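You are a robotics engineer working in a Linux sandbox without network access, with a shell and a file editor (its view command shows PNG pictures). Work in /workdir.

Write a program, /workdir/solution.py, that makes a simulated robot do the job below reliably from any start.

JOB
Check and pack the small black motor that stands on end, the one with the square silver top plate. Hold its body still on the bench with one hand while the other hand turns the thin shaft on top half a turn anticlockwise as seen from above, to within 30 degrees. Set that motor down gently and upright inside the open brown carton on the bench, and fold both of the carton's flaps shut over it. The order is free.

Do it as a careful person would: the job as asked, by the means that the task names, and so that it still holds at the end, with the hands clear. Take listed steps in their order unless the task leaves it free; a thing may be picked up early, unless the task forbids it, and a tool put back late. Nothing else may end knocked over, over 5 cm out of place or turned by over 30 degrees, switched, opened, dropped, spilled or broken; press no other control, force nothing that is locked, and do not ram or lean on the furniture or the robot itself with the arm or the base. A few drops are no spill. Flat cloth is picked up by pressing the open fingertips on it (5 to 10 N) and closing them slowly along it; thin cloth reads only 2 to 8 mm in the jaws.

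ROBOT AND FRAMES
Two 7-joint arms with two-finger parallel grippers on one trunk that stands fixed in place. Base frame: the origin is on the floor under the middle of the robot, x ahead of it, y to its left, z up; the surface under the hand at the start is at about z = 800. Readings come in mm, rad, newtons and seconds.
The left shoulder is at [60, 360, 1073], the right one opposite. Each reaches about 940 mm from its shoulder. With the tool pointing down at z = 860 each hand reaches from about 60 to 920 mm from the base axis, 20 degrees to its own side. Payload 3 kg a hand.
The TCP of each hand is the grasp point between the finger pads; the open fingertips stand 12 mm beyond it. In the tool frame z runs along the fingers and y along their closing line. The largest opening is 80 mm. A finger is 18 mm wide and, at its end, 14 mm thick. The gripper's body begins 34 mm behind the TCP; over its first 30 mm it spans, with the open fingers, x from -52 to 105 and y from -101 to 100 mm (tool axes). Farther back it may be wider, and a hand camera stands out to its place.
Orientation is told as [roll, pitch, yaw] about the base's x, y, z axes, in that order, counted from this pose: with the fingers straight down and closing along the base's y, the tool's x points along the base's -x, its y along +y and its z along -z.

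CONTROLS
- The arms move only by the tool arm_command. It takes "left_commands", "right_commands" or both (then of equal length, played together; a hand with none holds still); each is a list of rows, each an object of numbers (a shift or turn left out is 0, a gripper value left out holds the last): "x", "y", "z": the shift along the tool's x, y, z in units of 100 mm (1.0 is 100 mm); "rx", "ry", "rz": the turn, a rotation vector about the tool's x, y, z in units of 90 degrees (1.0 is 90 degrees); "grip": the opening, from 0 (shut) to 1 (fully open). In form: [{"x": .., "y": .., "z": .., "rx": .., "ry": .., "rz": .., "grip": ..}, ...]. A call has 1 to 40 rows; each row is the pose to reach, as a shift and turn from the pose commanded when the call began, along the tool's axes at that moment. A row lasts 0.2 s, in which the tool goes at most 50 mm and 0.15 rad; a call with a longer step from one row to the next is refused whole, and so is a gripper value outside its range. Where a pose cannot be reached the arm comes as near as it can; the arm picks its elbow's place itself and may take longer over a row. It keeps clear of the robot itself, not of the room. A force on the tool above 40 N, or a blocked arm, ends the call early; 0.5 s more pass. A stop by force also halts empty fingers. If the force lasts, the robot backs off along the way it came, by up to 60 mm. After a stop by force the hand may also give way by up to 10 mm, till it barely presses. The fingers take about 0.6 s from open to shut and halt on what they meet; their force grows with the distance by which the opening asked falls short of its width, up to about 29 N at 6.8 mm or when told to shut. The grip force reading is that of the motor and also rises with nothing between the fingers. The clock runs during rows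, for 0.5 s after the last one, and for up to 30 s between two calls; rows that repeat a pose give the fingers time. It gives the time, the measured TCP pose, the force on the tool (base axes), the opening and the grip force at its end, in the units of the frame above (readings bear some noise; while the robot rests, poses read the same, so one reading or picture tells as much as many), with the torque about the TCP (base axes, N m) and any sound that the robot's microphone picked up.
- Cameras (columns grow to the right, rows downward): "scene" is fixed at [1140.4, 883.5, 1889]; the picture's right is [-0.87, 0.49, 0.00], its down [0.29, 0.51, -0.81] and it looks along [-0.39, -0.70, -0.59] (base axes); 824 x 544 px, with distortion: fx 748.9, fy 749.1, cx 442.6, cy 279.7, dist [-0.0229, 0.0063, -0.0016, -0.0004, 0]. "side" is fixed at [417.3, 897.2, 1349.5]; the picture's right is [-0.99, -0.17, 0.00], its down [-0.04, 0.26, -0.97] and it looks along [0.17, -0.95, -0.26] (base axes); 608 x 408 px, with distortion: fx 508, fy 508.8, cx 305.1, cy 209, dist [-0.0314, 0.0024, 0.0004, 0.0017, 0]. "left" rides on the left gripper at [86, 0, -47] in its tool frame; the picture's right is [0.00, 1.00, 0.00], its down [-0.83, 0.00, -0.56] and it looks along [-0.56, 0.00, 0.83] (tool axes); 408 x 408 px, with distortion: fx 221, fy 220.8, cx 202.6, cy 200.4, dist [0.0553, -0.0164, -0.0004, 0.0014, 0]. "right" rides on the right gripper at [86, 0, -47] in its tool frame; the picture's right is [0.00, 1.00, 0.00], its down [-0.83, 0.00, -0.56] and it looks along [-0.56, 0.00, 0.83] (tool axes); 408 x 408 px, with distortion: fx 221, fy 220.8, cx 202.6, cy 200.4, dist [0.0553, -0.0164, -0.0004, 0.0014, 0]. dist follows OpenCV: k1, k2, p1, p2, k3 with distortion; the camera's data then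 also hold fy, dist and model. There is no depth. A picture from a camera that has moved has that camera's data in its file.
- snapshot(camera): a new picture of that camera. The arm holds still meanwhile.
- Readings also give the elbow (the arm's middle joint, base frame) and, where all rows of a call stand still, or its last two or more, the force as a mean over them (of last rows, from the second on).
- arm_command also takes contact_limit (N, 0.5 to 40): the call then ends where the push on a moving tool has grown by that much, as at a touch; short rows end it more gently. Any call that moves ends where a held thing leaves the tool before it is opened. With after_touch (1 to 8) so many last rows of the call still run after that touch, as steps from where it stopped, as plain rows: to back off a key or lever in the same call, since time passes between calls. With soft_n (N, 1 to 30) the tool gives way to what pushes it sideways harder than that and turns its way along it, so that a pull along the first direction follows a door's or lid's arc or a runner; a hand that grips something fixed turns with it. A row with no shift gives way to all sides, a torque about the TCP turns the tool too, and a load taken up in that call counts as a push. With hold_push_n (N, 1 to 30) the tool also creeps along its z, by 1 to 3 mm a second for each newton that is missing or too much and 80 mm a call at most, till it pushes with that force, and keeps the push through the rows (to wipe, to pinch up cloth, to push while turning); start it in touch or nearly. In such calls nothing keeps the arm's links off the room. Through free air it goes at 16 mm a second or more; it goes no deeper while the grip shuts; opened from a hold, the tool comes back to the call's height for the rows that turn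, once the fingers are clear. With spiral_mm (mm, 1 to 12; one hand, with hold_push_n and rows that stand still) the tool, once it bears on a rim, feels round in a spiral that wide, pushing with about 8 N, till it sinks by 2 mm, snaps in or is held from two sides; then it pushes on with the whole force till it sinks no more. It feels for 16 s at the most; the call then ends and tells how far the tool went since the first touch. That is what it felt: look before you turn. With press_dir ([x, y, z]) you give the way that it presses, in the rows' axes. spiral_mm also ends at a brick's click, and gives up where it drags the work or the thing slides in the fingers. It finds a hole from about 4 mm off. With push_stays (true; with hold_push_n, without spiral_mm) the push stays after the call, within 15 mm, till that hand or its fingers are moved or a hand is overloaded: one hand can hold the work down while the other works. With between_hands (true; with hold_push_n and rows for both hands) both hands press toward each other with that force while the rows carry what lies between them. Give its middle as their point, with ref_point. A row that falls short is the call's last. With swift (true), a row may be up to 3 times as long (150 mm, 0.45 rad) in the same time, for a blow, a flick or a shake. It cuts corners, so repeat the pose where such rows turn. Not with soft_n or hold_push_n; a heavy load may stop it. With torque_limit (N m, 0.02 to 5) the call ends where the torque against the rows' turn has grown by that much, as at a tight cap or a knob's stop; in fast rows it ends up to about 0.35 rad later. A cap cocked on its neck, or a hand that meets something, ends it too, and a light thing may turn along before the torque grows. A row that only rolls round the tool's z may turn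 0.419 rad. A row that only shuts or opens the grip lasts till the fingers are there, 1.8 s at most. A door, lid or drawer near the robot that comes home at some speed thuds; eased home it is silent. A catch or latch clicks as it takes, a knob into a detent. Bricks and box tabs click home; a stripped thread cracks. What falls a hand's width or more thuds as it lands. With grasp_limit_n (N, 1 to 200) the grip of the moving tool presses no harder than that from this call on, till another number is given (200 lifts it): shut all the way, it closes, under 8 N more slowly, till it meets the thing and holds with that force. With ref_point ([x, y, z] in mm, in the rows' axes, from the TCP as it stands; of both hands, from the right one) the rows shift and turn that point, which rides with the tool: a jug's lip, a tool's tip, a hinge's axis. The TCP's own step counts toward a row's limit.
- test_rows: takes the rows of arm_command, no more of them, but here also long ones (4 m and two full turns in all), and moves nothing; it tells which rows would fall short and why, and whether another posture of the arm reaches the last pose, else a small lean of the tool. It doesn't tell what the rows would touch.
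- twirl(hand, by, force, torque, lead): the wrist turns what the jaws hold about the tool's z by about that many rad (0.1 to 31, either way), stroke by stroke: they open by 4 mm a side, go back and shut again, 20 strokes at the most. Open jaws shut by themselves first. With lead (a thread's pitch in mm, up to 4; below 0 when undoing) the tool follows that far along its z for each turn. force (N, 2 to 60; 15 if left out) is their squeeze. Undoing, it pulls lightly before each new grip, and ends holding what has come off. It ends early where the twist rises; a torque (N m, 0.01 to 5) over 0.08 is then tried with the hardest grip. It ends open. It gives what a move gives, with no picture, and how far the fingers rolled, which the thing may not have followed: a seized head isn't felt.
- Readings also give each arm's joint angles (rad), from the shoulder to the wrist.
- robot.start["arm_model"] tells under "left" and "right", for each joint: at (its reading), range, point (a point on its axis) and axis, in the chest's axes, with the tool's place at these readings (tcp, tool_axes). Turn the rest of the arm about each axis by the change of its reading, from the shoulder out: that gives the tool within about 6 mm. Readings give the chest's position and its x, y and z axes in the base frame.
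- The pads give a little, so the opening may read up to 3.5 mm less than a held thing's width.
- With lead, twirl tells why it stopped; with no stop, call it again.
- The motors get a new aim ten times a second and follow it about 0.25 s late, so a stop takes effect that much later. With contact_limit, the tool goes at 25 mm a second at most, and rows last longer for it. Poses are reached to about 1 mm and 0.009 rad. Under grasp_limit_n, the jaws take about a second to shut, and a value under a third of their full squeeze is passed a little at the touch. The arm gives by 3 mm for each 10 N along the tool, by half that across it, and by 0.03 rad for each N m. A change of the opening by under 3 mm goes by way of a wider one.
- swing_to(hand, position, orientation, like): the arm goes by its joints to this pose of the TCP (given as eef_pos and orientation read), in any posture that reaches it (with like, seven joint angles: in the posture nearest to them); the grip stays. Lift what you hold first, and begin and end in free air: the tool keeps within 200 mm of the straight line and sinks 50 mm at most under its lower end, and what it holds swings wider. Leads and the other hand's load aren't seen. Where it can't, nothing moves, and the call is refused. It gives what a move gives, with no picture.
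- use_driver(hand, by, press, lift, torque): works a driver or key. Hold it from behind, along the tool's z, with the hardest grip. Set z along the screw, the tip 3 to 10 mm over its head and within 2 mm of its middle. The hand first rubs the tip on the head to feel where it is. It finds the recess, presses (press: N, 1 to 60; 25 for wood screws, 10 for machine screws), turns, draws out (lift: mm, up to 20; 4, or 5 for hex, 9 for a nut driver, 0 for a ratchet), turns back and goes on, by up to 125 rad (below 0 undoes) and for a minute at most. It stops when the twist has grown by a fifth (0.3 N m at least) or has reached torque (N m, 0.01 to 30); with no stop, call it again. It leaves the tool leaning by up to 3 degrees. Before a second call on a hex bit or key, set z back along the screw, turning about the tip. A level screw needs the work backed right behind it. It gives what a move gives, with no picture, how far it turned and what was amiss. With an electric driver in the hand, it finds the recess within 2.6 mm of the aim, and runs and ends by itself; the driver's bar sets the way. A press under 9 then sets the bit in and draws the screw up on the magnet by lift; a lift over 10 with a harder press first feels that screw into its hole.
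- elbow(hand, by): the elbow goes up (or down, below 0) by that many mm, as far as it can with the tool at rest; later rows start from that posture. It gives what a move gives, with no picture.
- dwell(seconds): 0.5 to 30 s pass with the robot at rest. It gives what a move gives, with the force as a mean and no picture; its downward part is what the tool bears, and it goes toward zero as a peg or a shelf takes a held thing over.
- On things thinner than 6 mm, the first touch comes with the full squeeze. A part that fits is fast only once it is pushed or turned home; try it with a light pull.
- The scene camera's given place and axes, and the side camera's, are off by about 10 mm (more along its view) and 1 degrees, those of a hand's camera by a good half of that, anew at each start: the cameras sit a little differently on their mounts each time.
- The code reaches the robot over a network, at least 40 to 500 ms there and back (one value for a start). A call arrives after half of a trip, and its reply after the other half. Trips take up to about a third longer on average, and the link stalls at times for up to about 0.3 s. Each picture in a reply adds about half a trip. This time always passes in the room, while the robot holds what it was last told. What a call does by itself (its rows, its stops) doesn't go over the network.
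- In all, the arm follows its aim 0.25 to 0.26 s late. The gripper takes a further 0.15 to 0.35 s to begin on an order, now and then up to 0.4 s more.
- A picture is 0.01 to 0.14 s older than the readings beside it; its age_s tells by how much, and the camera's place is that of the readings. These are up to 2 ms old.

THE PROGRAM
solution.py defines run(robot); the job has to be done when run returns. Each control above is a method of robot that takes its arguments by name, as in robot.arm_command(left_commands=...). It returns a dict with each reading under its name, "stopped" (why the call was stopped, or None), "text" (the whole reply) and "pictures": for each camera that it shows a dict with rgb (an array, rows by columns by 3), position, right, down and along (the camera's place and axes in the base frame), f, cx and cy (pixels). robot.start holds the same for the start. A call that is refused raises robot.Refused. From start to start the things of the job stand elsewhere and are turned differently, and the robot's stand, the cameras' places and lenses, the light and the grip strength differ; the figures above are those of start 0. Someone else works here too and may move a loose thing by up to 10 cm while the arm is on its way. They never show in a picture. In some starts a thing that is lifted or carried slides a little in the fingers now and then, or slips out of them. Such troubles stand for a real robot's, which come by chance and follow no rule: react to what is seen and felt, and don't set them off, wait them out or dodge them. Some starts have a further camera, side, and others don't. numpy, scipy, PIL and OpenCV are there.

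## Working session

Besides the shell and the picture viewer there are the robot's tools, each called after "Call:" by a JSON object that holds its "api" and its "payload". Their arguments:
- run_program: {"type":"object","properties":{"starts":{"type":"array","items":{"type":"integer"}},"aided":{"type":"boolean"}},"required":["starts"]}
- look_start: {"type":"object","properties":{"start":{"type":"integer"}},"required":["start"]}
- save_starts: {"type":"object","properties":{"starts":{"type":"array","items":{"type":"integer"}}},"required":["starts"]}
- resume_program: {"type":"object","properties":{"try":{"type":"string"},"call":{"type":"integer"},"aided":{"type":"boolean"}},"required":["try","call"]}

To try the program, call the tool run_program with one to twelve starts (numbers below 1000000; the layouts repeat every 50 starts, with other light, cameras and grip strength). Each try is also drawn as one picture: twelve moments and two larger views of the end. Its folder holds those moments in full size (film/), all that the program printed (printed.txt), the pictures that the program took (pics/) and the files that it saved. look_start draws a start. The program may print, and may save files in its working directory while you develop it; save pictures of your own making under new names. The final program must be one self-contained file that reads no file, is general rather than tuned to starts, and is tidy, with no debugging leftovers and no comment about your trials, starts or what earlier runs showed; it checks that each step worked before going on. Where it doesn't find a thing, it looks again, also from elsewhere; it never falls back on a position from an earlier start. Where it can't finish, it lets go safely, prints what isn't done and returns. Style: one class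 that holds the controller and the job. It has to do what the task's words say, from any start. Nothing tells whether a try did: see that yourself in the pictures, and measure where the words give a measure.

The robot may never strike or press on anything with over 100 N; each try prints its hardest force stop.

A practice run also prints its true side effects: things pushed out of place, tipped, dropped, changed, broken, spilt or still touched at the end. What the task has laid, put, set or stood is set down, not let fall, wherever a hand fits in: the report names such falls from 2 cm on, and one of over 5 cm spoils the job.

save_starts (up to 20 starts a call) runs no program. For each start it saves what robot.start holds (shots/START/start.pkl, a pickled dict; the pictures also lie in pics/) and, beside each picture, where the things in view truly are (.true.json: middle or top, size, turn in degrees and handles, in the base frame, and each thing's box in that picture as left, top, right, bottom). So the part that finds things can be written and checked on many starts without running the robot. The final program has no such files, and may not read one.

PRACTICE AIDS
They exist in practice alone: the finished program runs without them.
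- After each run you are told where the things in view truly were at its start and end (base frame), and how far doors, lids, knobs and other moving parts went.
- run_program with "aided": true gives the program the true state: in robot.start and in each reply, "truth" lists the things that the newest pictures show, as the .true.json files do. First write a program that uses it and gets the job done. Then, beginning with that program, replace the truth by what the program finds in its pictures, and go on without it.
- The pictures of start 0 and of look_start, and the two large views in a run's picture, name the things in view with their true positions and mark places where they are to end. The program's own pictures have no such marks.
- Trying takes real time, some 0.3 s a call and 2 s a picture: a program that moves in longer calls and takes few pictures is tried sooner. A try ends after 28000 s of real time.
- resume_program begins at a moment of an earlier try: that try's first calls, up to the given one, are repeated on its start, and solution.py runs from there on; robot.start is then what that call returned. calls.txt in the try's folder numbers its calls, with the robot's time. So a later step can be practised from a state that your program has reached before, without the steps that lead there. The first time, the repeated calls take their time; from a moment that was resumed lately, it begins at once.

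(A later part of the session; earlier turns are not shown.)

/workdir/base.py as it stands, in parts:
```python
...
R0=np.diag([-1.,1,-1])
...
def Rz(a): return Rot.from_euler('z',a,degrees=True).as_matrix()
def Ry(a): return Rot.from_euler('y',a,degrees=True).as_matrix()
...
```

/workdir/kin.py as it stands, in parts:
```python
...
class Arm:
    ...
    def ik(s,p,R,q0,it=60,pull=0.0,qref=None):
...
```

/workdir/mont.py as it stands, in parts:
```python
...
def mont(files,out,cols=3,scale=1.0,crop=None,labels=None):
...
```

View /workdir/v/a.png

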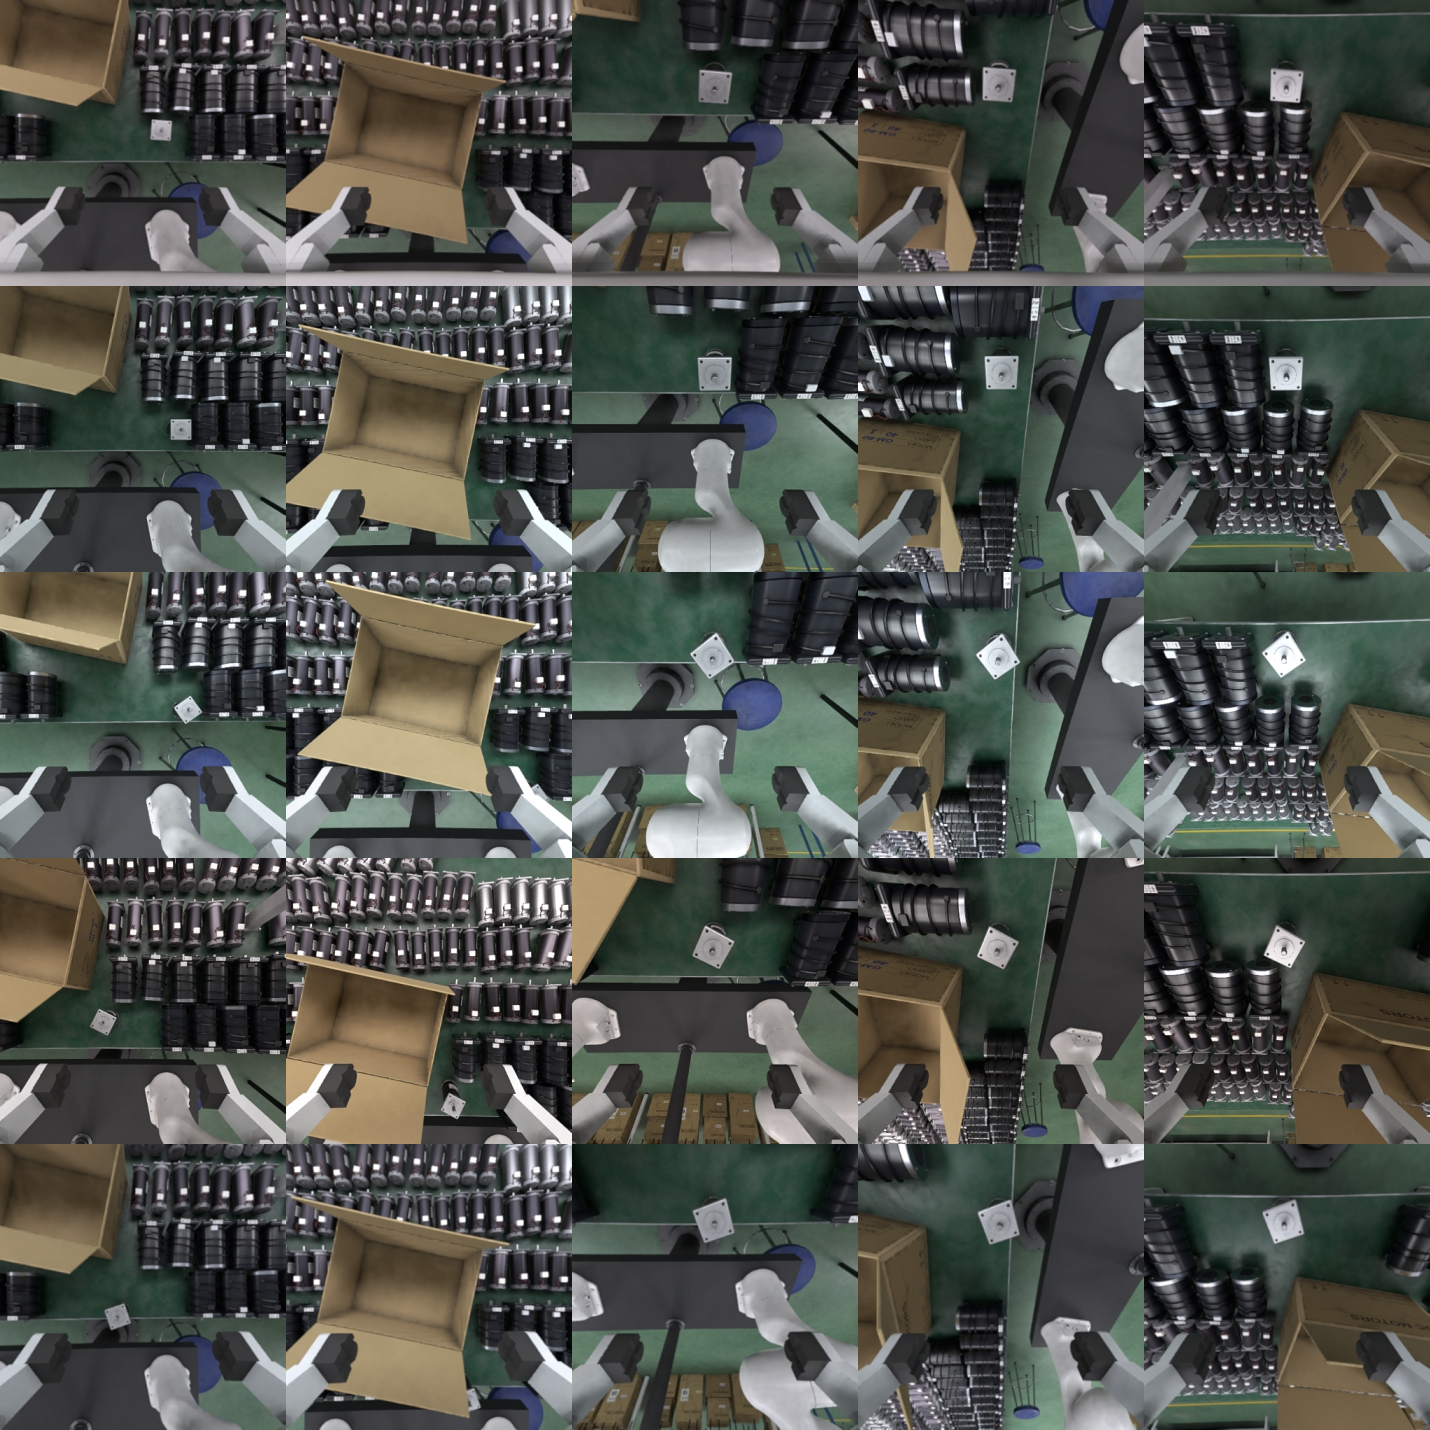

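```bash
cd /workdir; cat > per.py <<'E'
import numpy as np, cv2, pickle, glob
from scipy.spatial.transform import Rotation as Rot
from scipy.optimize import least_squares
HOLE=26.0
def spin(deg):
    c,s=np.cos(np.radians(deg)),np.sin(np.radians(deg)); return np.array([[c,-s,0],[s,c,0],[0,0,1]])
def project(pic,pts,mount):
    axes=np.array([pic['right'],pic['down'],pic['along']])
    c=((pts-pic['position'])@axes.T-mount[:3])@Rot.from_rotvec(mount[3:]).as_matrix()
    z=np.maximum(c[...,2],1.0); x,y=np.clip(c[...,0]/z,-1.4,1.4),np.clip(c[...,1]/z,-1.4,1.4)
    k1,k2,p1,p2,k3=pic.get('dist',np.zeros(5)); r=x*x+y*y; g=1+r*(k1+r*(k2+r*k3))
    u=x*g+2*p1*x*y+p2*(r+2*x*x); v=y*g+p1*(r+2*y*y)+2*p2*x*y
    return np.stack([pic['f']*u+pic['cx'],pic.get('fy',pic['f'])*v+pic['cy']],-1)
def sample(img,uv,border=0):
    uv=uv.astype(np.float32); return cv2.remap(img,uv[...,0],uv[...,1],cv2.INTER_LINEAR,borderMode=cv2.BORDER_CONSTANT,borderValue=border)
def grid(c,half,step):
    s=np.arange(-half,half+step/2,step); x,y=np.meshgrid(s,s,indexing='ij'); return np.stack([x,y,0*x],-1)+c
CORN=np.array([[1,1,0],[-1,1,0],[-1,-1,0],[1,-1,0.]])
def pattern(yaw,step,half=44):
    g=np.abs(grid(np.zeros(3),half,step)@spin(yaw))
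    plate=np.clip((33-g[...,:2].max(-1))/step+.5,0,1)
    hole=np.clip((3-np.hypot(g[...,0]-HOLE,g[...,1]-HOLE))/step+.5,0,1)
    return cv2.GaussianBlur((plate-hole).astype(np.float32),(0,0),0.7)
def find_plate(pic,mount,c,half):
    silver=pic['rgb'].min(2).astype(np.float32); step=2.0
    G=grid(np.array(c,float),half+44,step); top=sample(silver,project(pic,G,mount))
    yaws=np.arange(0,90,5); S=np.array([cv2.matchTemplate(top,pattern(y,step),cv2.TM_CCOEFF_NORMED) for y in yaws])
    k,i,j=np.unravel_index(S.argmax(),S.shape); c=G[i+22,j+22]; yaw=yaws[k]; score=S.max()
    M=S.max(0).copy(); M[max(0,i-25):i+25,max(0,j-25):j+25]=0
    holes=c+HOLE*CORN@spin(yaw).T; dep=[]
    for n in range(4):
        for rad in (5,3.5,3.5):
            g=grid(holes[n],10,0.5); p=sample(silver,project(pic,g,mount))
            d=cv2.morphologyEx(p,cv2.MORPH_BLACKHAT,cv2.getStructuringElement(cv2.MORPH_ELLIPSE,(19,19)))
            d*=np.linalg.norm(g-holes[n],axis=-1)<rad+1.5
            w=np.maximum(d-0.4*d.max(),0)+1e-9; holes[n]=(g*w[...,None]).sum((0,1))/w.sum()
        dep.append(d.max()/p.max())
    return holes,project(pic,holes,mount),score,M.max(),min(dep)
def plate_of(holes):
    c=holes.mean(0); z=((holes-c)[:,0]+1j*(holes-c)[:,1])/(CORN[:,0]+1j*CORN[:,1]); return c,np.degrees(np.angle(z.mean())),abs(z.mean()),np.abs(z-z.mean()).max()*1.414
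def calibrate(obs,plate,freehole=False):
    def res(x):
        h=x[6:9]+(x[10] if freehole else HOLE)*CORN@spin(x[9]).T
        out=[]
        for pic,uv in obs:
            P=project(pic,h,x[:6]*[1,1,1,.01,.01,.01])
            out.append(min((P-np.roll(uv,k,0) for k in range(4)),key=lambda e:np.abs(e).sum()).ravel()/0.3)
        return np.r_[np.concatenate(out),x[:3]/[5,5,10],x[3:6]/1.0,(x[8]-925)/5,x[10]-26]
    r=least_squares(res,np.r_[np.zeros(6),plate,26]); return r.x,r.fun[:-8].reshape(-1,4,2)*.3,np.sqrt(np.diag(np.linalg.inv(r.jac.T@r.jac)))
if __name__=='__main__':
    np.set_printoptions(precision=2,suppress=True,linewidth=200)
    for D in sorted(glob.glob('runs/009*')+glob.glob('runs/010*')):
        V=pickle.load(open(D+'/views.pkl','rb')); T=V[0]['truth']['black motor']; obs=[]; print(D,T['centre'],T['yaw']%90)
        for k in (0,2,3,4):
            h,uv,sc,s2,dep=find_plate(V[k]['pic'],np.zeros(6),[450,-250,925],300); c,yaw,size,err=plate_of(h)
            print('   ',np.r_[c[:2]-T['centre'][:2],yaw,size,err,sc,s2,dep]); obs.append((V[k]['pic'],uv))
        x,r,sd=calibrate(obs,np.r_[c,yaw],True); print('  fit',x[:6],'plate',x[6:8]-T['centre'][:2],x[8:],'rms',np.sqrt((r**2).mean((1,2))),'sd',sd[6:9])
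E
time python3 per.py
```

```text
runs/009_start19 [505.0, -159.0, 862.0] 66.0
    [-3.01  4.83 65.58 24.51  0.17  0.9   0.66  0.67]
    [-5.15  6.43 65.75 24.52  0.09  0.88  0.63  0.55]
    [ 7.84  4.51 65.77 24.48  0.13  0.88  0.71  0.55]
    [ 5.97 -8.4  65.66 24.52  0.12  0.86  0.6   0.69]
  fit [  6.47  -1.84 -10.53   0.06   0.26   0.18] plate [ 0.5  -1.01] [925.26  65.68  25.07] rms [0.07 0.05 0.06 0.05] sd [0.13 0.13 2.84]
runs/009_start4 [487.0, -221.0, 862.0] 44.0
    [-4.25 -1.96 44.5  25.01  0.09  0.97  0.69  0.24]
    [-2.87 -1.18 44.44 25.29  0.13  0.93  0.66  0.51]
    [-0.2   2.55 44.46 25.31  0.08  0.95  0.63  0.49]
    [ 3.49 -0.18 44.37 25.32  0.06  0.95  0.71  0.46]
  fit [ 0.21 -2.04  0.39  0.48 -0.31  0.24] plate [ 0.31 -0.66] [923.85  44.23  25.22] rms [0.07 0.05 0.04 0.03] sd [0.13 0.13 3.12]
runs/010_start50 [472.0, -313.0, 862.0] 86.0
    [ 2.72  1.58 85.79 24.47  0.15  0.96  0.68  0.36]
    [-0.68 -0.6  85.82 24.17  0.11  0.91  0.7   0.54]
    [-0.94 -1.03 85.94 24.19  0.09  0.9   0.64  0.59]
    [-1.09 -0.79 85.83 24.17  0.07  0.91  0.59  0.64]
  fit [ -0.61   1.89 -10.96  -0.53   0.31  -0.29] plate [-0.92 -0.76] [924.35  86.08  25.06] rms [0.05 0.06 0.07 0.05] sd [0.13 0.13 3.17]
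runs/010_start66 [439.0, -370.0, 862.0] 0.0
    [-5.96 -3.22  0.03 25.06  0.08  0.95  0.68  0.56]
    [-4.97 -1.59  0.34 25.27  0.08  0.89  0.61  0.52]
    [-1.51  3.85  0.29 25.31  0.07  0.94  0.67  0.61]
    [ 3.94  0.34  0.4  25.3   0.1   0.94  0.61  0.69]
  fit [ 0.48 -3.    1.13  0.52 -0.5   0.12] plate [-0.52 -0.62] [925.37   0.13  25.  ] rms [0.05 0.03 0.04 0.04] sd [0.12 0.13 3.45]
runs/010_start83 [447.0, -397.0, 862.0] 35.0
    [ 3.14  0.01 35.28 25.25  0.18  0.95  0.65  0.57]
    [ 2.78  2.72 35.44 25.07  0.12  0.92  0.7   0.61]
    [ 4.09 -3.31 35.51 25.09  0.12  0.92  0.68  0.68]
    [-1.8  -4.56 35.54 25.07  0.14  0.91  0.59  0.61]
  fit [ 4.48  1.08  2.59 -0.13 -0.51  0.63] plate [ 0.49 -0.95] [925.1   35.02  24.98] rms [0.06 0.06 0.07 0.06] sd [0.12 0.12 3.4 ]
runs/010_start88 [374.0, -130.0, 862.0] 63.0
    [-5.07  3.83 62.97 24.88  0.13  0.93  0.65  0.53]
    [-6.28  4.67 63.05 25.18  0.1   0.93  0.68  0.52]
    [ 5.79  7.48 63.06 25.19  0.08  0.93  0.64  0.6 ]
    [ 8.54 -4.14 63.13 25.22  0.13  0.91  0.63  0.68]
  fit [ 4.01 -4.58 -4.06  0.4   0.1   0.14] plate [1.18 0.22] [925.45  63.02  25.16] rms [0.07 0.06 0.09 0.08] sd [0.13 0.13 3.89]
runs/010_start89 [335.0, -179.0, 862.0] 18.0
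    [ 7.15  7.6  19.02 25.53  0.11  0.96  0.68  0.36]
    [12.89  4.82 18.48 25.29  0.12  0.95  0.7   0.59]
    [  3.5  -11.87  18.53  25.28   0.15   0.95   0.6    0.59]
    [-13.01  -2.46  18.48  25.27   0.16   0.93   0.63   0.64]
  fit [ 1.14  6.42 11.63 -0.54  0.81  0.02] plate [-0.08  1.15] [922.12  18.74  25.09] rms [0.04 0.05 0.08 0.07] sd [0.12 0.12 4.25]
real	0m2.208s
user	0m2.075s
sys	0m0.233s
```

```bash
cd /workdir; sed -i 's/^HOLE=26.0/HOLE=25.0/; s/x\[10\]-26\]/x[10]-25]/; s/plate,26\]/plate,25]/' per.py; cat > per2.py <<'E'
from per import *
from scipy.optimize import minimize
import time
def usable(pic):
    v,u=np.indices(pic['rgb'].shape[:2]); x,y=(u-pic['cx'])/pic['f'],(v-pic['cy'])/pic['f']
    return ~((y>0.24)&(np.abs(x)>0.26)|(y>0.75))
def brown(pic):
    r,g,b=cv2.GaussianBlur(pic['rgb'].astype(np.float32),(0,0),0.8).transpose(2,0,1)
    m=(r>g)&(g-b>0.1*g+2)&(r-b>0.24*r+3)
    m=cv2.morphologyEx(m.astype(np.uint8),cv2.MORPH_OPEN,np.ones((3,3),np.uint8))
    return cv2.morphologyEx(m,cv2.MORPH_CLOSE,np.ones((5,5),np.uint8))
def green(pic):
    r,g,b=cv2.GaussianBlur(pic['rgb'].astype(np.float32),(0,0),1.0).transpose(2,0,1)
    return ((g-r>0.12*g+2)&(g-b>0.05*g+1)).astype(np.uint8)
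def faces(x,bench=800):
    out=[]
    for s in (-1,1):
        th=np.radians(x[3] if s<0 else x[4]); tip=(s*(150-148*np.cos(th)),202+148*np.sin(th))
        out.append([(s*150,-210,202),(s*150,210,202),(tip[0],210,tip[1]),(tip[0],-210,tip[1])])
        out.append([(s*150,-210,202),(s*150,210,202),(s*150,210,0),(s*150,-210,0)])
        out.append([(-150,s*210,200),(150,s*210,200),(150,s*210,0),(-150,s*210,0)])
    out.append([(-150,-210,200),(150,-210,200),(150,210,200),(-150,210,200)])
    F=np.array(out,float); t=np.linspace(0,1,4,endpoint=False)[:,None]
    F=(F[:,:,None]*(1-t)+np.roll(F,-1,1)[:,:,None]*t).reshape(len(F),-1,3)
    return F@spin(x[2]).T+[x[0],x[1],bench]
def silhouette(pic,mount,F):
    m=np.zeros(pic['rgb'].shape[:2],np.uint8)
    for poly in np.round(project(pic,F,mount)*16).astype(np.int32): cv2.fillPoly(m,[poly],1,shift=4)
    return m
def weights(pic,cap):
    m=brown(pic); d=cv2.distanceTransform(1-m,cv2.DIST_L2,3)-cv2.distanceTransform(m,cv2.DIST_L2,3)
    return (np.clip(d-0.5,-cap,cap)*usable(pic)).astype(np.float32)
def fit(pics,mount,x0=None):
    def solve(pics,cap,x,step,n):
        W=[weights(p,cap) for p in pics]
        def cost(x):
            F=faces(x); return sum(cv2.mean(w,silhouette(p,mount,F))[0]*0+float(np.vdot(w,silhouette(p,mount,F).astype(np.float32))) for p,w in zip(pics,W))
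        return minimize(cost,x,method='Nelder-Mead',options=dict(initial_simplex=np.vstack([x,x+np.diag(step)]),maxfev=n,xatol=.2,fatol=1e9))
    if x0 is None:
        G=grid(np.array([750,0,1000.]),500,10); seen=np.zeros(G.shape[:2]); hit=seen.copy()
        for p in pics[:2]:
            uv=project(p,G,mount); hit+=sample(brown(p),uv)
        c=G[hit>0].mean(0)
        x0=min((solve(pics[:2],8,np.array([c[0],c[1],yaw,100,100.]),[40,40,15,20,20],150) for yaw in (-45,0,45)),key=lambda r:r.fun).x
    x=solve(pics,6,x0,[15,15,4,10,10],250).x
    x=solve(pics,3,x,[4,4,1,3,3],200).x
    F=faces(x); S=[silhouette(p,mount,F)*usable(p) for p in pics]
    return x,sum((s*brown(p)).sum() for s,p in zip(S,pics))/sum(s.sum() for s in S)
if __name__=='__main__':
    from mont import mont
    np.set_printoptions(precision=2,suppress=True,linewidth=200); ims=[]
    for D in sorted(glob.glob('runs/009*')+glob.glob('runs/010*')):
        V=pickle.load(open(D+'/views.pkl','rb')); T=V[0]['truth']; obs=[]
        for k in (0,2,3,4):
            h,uv,*_=find_plate(V[k]['pic'],np.zeros(6),[450,-250,925],300); c,yaw,size,err=plate_of(h); obs.append((V[k]['pic'],uv))
        mount=calibrate(obs,np.r_[c,yaw])[0][:6]*[1,1,1,.01,.01,.01]
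        pics=[v['pic'] for v in V]; C=T['open carton'].get('top') or T['open carton']['centre']; tr=np.r_[C[:2],-12,120,80]
        t=time.time(); x,q=fit(pics,mount); t=time.time()-t; x2,q2=fit(pics[:2],mount)
        print(D,x-tr,round(q,3),round(t,1),x2-tr)
        G=grid(np.array([480,-150,800.]),400,2); free=np.zeros(G.shape[:2],np.uint8); gray=[]
        for p in pics:
            uv=project(p,G,mount); free+=sample(green(p)*usable(p).astype(np.uint8),uv)
        top=sample(pics[0]['rgb'],project(pics[0],G,mount))[...,::-1]
        im=np.dstack([np.minimum(free,3)*80]*3)
        for (cx,cy) in [(441,-470),(623,-288),(630,-396),(441,154),(442,-574)]:
            cx+=C[0]-770; cy+=C[1]-30; f=lambda x,y:(int((y+550)/2),int((x-80)/2)); cv2.rectangle(im,f(cx-87,cy-48),f(cx+87,cy+48),(0,0,255),1)
        ims+=[top,im]
    mont(ims,'v/a.png',4,0.9)
E
time python3 per2.py
```

```text
runs/009_start19 [ 2.94 -0.43 -0.49  1.03 -0.16] 0.989 0.5 [-1.34 -0.28 -0.47 -0.7   1.6 ]
runs/009_start4 [ 2.77 -0.13 -0.12  2.34  0.25] 0.983 0.5 [ 3.75 -0.94 -0.23  2.93 -0.4 ]
runs/010_start50 [-0.92  0.86  0.26  1.33  0.93] 0.984 0.5 [-21.85   4.74  -0.    -8.77   9.32]
runs/010_start66 [ 2.38  1.86  0.28  1.79 -1.14] 0.977 0.5 [ 1.18  0.48  0.17  1.19 -0.73]
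runs/010_start83 [ 4.12 -0.17  0.23  1.74 -1.47] 0.97 0.5 [ 4.15 -0.14  0.21  1.92 -1.5 ]
runs/010_start88 [ 3.7   1.   -0.5   1.29 -1.93] 0.988 0.5 [ 3.97 -0.85 -1.    1.91 -2.6 ]
runs/010_start89 [ 3.56  3.89  0.34  2.61 -0.55] 0.983 0.6 [ 1.71  2.66  0.5   1.77 -0.14]
real	0m8.286s
user	0m8.350s
sys	0m0.160s
```

View /workdir/v/a.png

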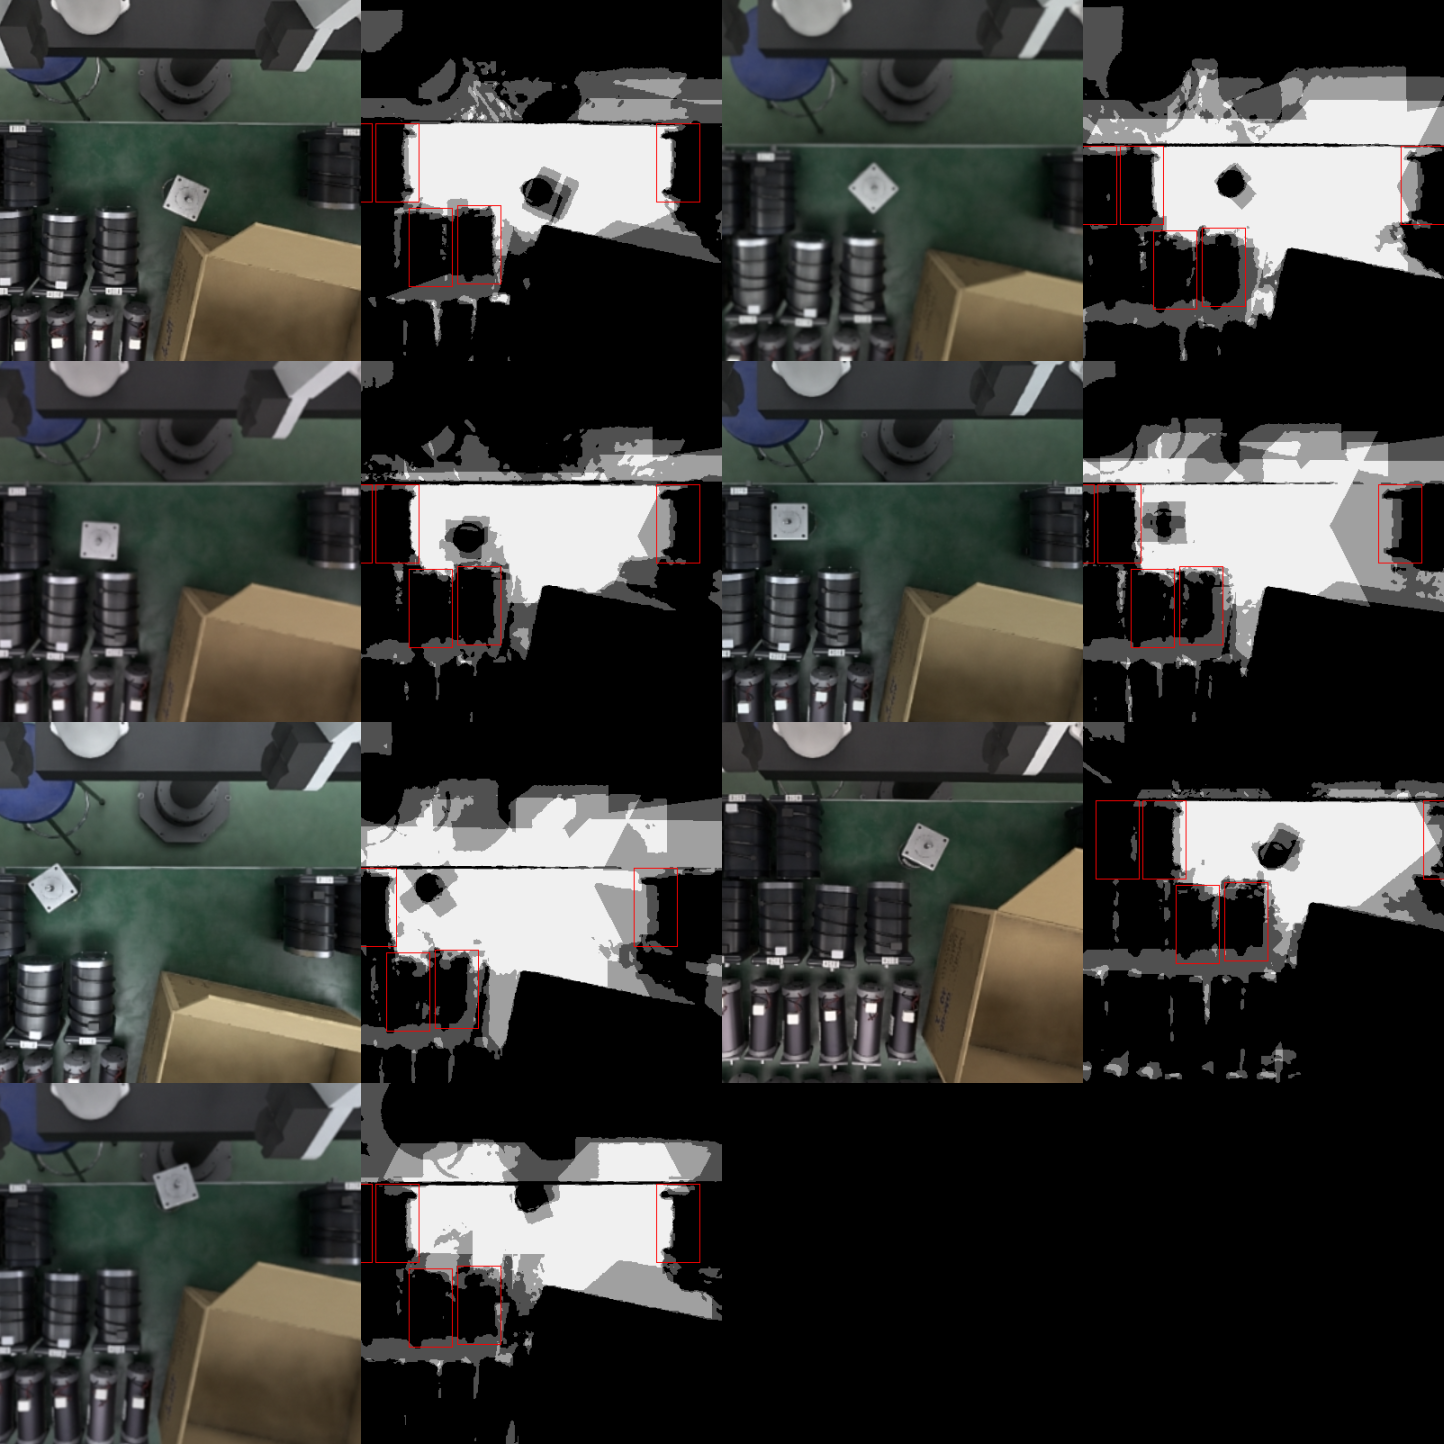

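```bash
cd /workdir; cat > per3.py <<'E'
import per2
from per2 import *
from kin import Arm, Rz, Ry, R0
np.set_printoptions(precision=3,suppress=True,linewidth=200)
def mk(d):
    L,fl,hw,hl,hz,hn=d
    def faces(x,bench=800):
        out=[]
        for s in (-1,1):
            th=np.radians(x[3] if s<0 else x[4]); tip=(s*(hn-L*np.cos(th)),hz+L*np.sin(th))
            out.append([(s*hn,-fl,hz),(s*hn,fl,hz),(tip[0],fl,tip[1]),(tip[0],-fl,tip[1])])
            out.append([(s*hw,-hl,hz),(s*hw,hl,hz),(s*hw,hl,0),(s*hw,-hl,0)])
            out.append([(-hw,s*hl,200),(hw,s*hl,200),(hw,s*hl,0),(-hw,s*hl,0)])
        out.append([(-hw,-hl,200),(hw,-hl,200),(hw,hl,200),(-hw,hl,200)])
        F=np.array(out,float); t=np.linspace(0,1,4,endpoint=False)[:,None]
        F=(F[:,:,None]*(1-t)+np.roll(F,-1,1)[:,:,None]*t).reshape(len(F),-1,3)
        return F@spin(x[2]).T+[x[0],x[1],bench]
    return faces
data=[]
for D in sorted(glob.glob('runs/009*')+glob.glob('runs/010*')):
    V=pickle.load(open(D+'/views.pkl','rb')); T=V[0]['truth']; obs=[]
    for k in (0,2,3,4):
        h,uv,*_=find_plate(V[k]['pic'],np.zeros(6),[450,-250,925],300); c,yaw,size,err=plate_of(h); obs.append((V[k]['pic'],uv))
    x,r,sd=calibrate(obs,np.r_[c,yaw]); mount=x[:6]*[1,1,1,.01,.01,.01]
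    pics=[v['pic'] for v in V]; C=T['open carton'].get('top') or T['open carton']['centre']
    data.append((pics,mount,np.r_[C[:2],-12,120.1,80],[weights(p,3) for p in pics])); print(D,x[8].round(1),end='; ')
def cost(d):
    f=mk(d); return sum(float(np.vdot(w,silhouette(p,m,f(tr)).astype(np.float32))) for pics,m,tr,W in data for p,w in zip(pics,W))
x=np.array([148,210,150,210,202,150.]); r=minimize(cost,x,method='Nelder-Mead',options=dict(initial_simplex=np.vstack([x,x+np.eye(6)*3]),maxfev=300)); print('\n',r.x)
for d in (r.x,[150,210,150,210,202,150]):
    per2.faces=mk(d)
    for pics,m,tr,W in data: print((fit(pics,m)[0]-tr).round(1),end=' ')
    print()
# pole foot
pics,m,_,_=data[0]; G=grid(np.array([0,0,740.]),300,1); im=sample(pics[2]['rgb'],project(pics[2],G,m))[...,::-1].copy()
for k in range(0,601,100): cv2.line(im,(k,0),(k,600),(0,255,255),1); cv2.line(im,(0,k),(600,k),(0,255,255),1)
cv2.imwrite('v/a.png',im)
# posture prediction
A=Arm(pickle.load(open('shots/4/start.pkl','rb')),'right')
q=np.array([0.239, -0.351, 0.066, 2.121, 0.026, 1.375, -2.847]); p=np.array([487,-221,1195.])
for y in np.linspace(180,0,25):
    q,ok=A.ik(p,Rz(y)@R0,q)
    if y in (90,0): print(q)
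print('real [0.002, -0.368, 0.264, 2.126, 0.096, 1.37, -1.34] [-0.255, -0.403, 0.475, 2.121, 0.183, 1.386, 0.157]')
q=np.array([0.237, -0.918, 0.101, 2.372, -0.106, 1.121, -2.8])
for t in np.linspace(0,1,20): q,ok=A.ik(np.array([400,-250,1330.])*(1-t)+t*np.array([690,-40,1370.]),Rz(180+20*t)@Ry(34)@R0,q)
print(q,'real [0.342, 0.213, 0.176, 1.241, -0.143, 1.101, -2.962]')
E
python3 per3.py
```

```text
runs/009_start19 925.6; runs/009_start4 925.0; runs/010_start50 924.7; runs/010_start66 925.4; runs/010_start83 924.9; runs/010_start88 927.1; runs/010_start89 923.2; 
 [147.629 207.965 149.523 208.305 202.15  150.375]
[ 2.1 -1.6 -0.4  0.6 -0.1] [ 2.6 -0.5 -0.1  2.4  0. ] [-1.3  0.1  0.1  1.2  1. ] [ 2.2  0.1  0.3  1.8 -1.2] [ 4.6 -0.1  0.1  1.9 -1.6] [ 3.2 -1.2 -0.6  1.1 -2.6] [ 2.4  2.5  0.5  2.  -0.6] 
[ 4.3 -0.7 -0.4  0.9 -0.6] [ 3.3  0.3 -0.3  2.3 -0.3] [-0.7  0.7  0.2  1.1  0.6] [ 2.9  2.   0.3  1.7 -1.6] [ 5.8 -0.4  0.2  1.7 -2.4] [ 3.6 -0.2 -0.7  0.8 -2. ] [ 3.5  3.9  0.3  1.7 -0.9] 
[ 0.013 -0.366  0.255  2.124  0.092  1.374 -1.337]
[-0.231 -0.4    0.456  2.121  0.175  1.386  0.16 ]
real [0.002, -0.368, 0.264, 2.126, 0.096, 1.37, -1.34] [-0.255, -0.403, 0.475, 2.121, 0.183, 1.386, 0.157]
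[ 0.315  0.217  0.209  1.234 -0.148  1.109 -2.959] real [0.342, 0.213, 0.176, 1.241, -0.143, 1.101, -2.962]
```

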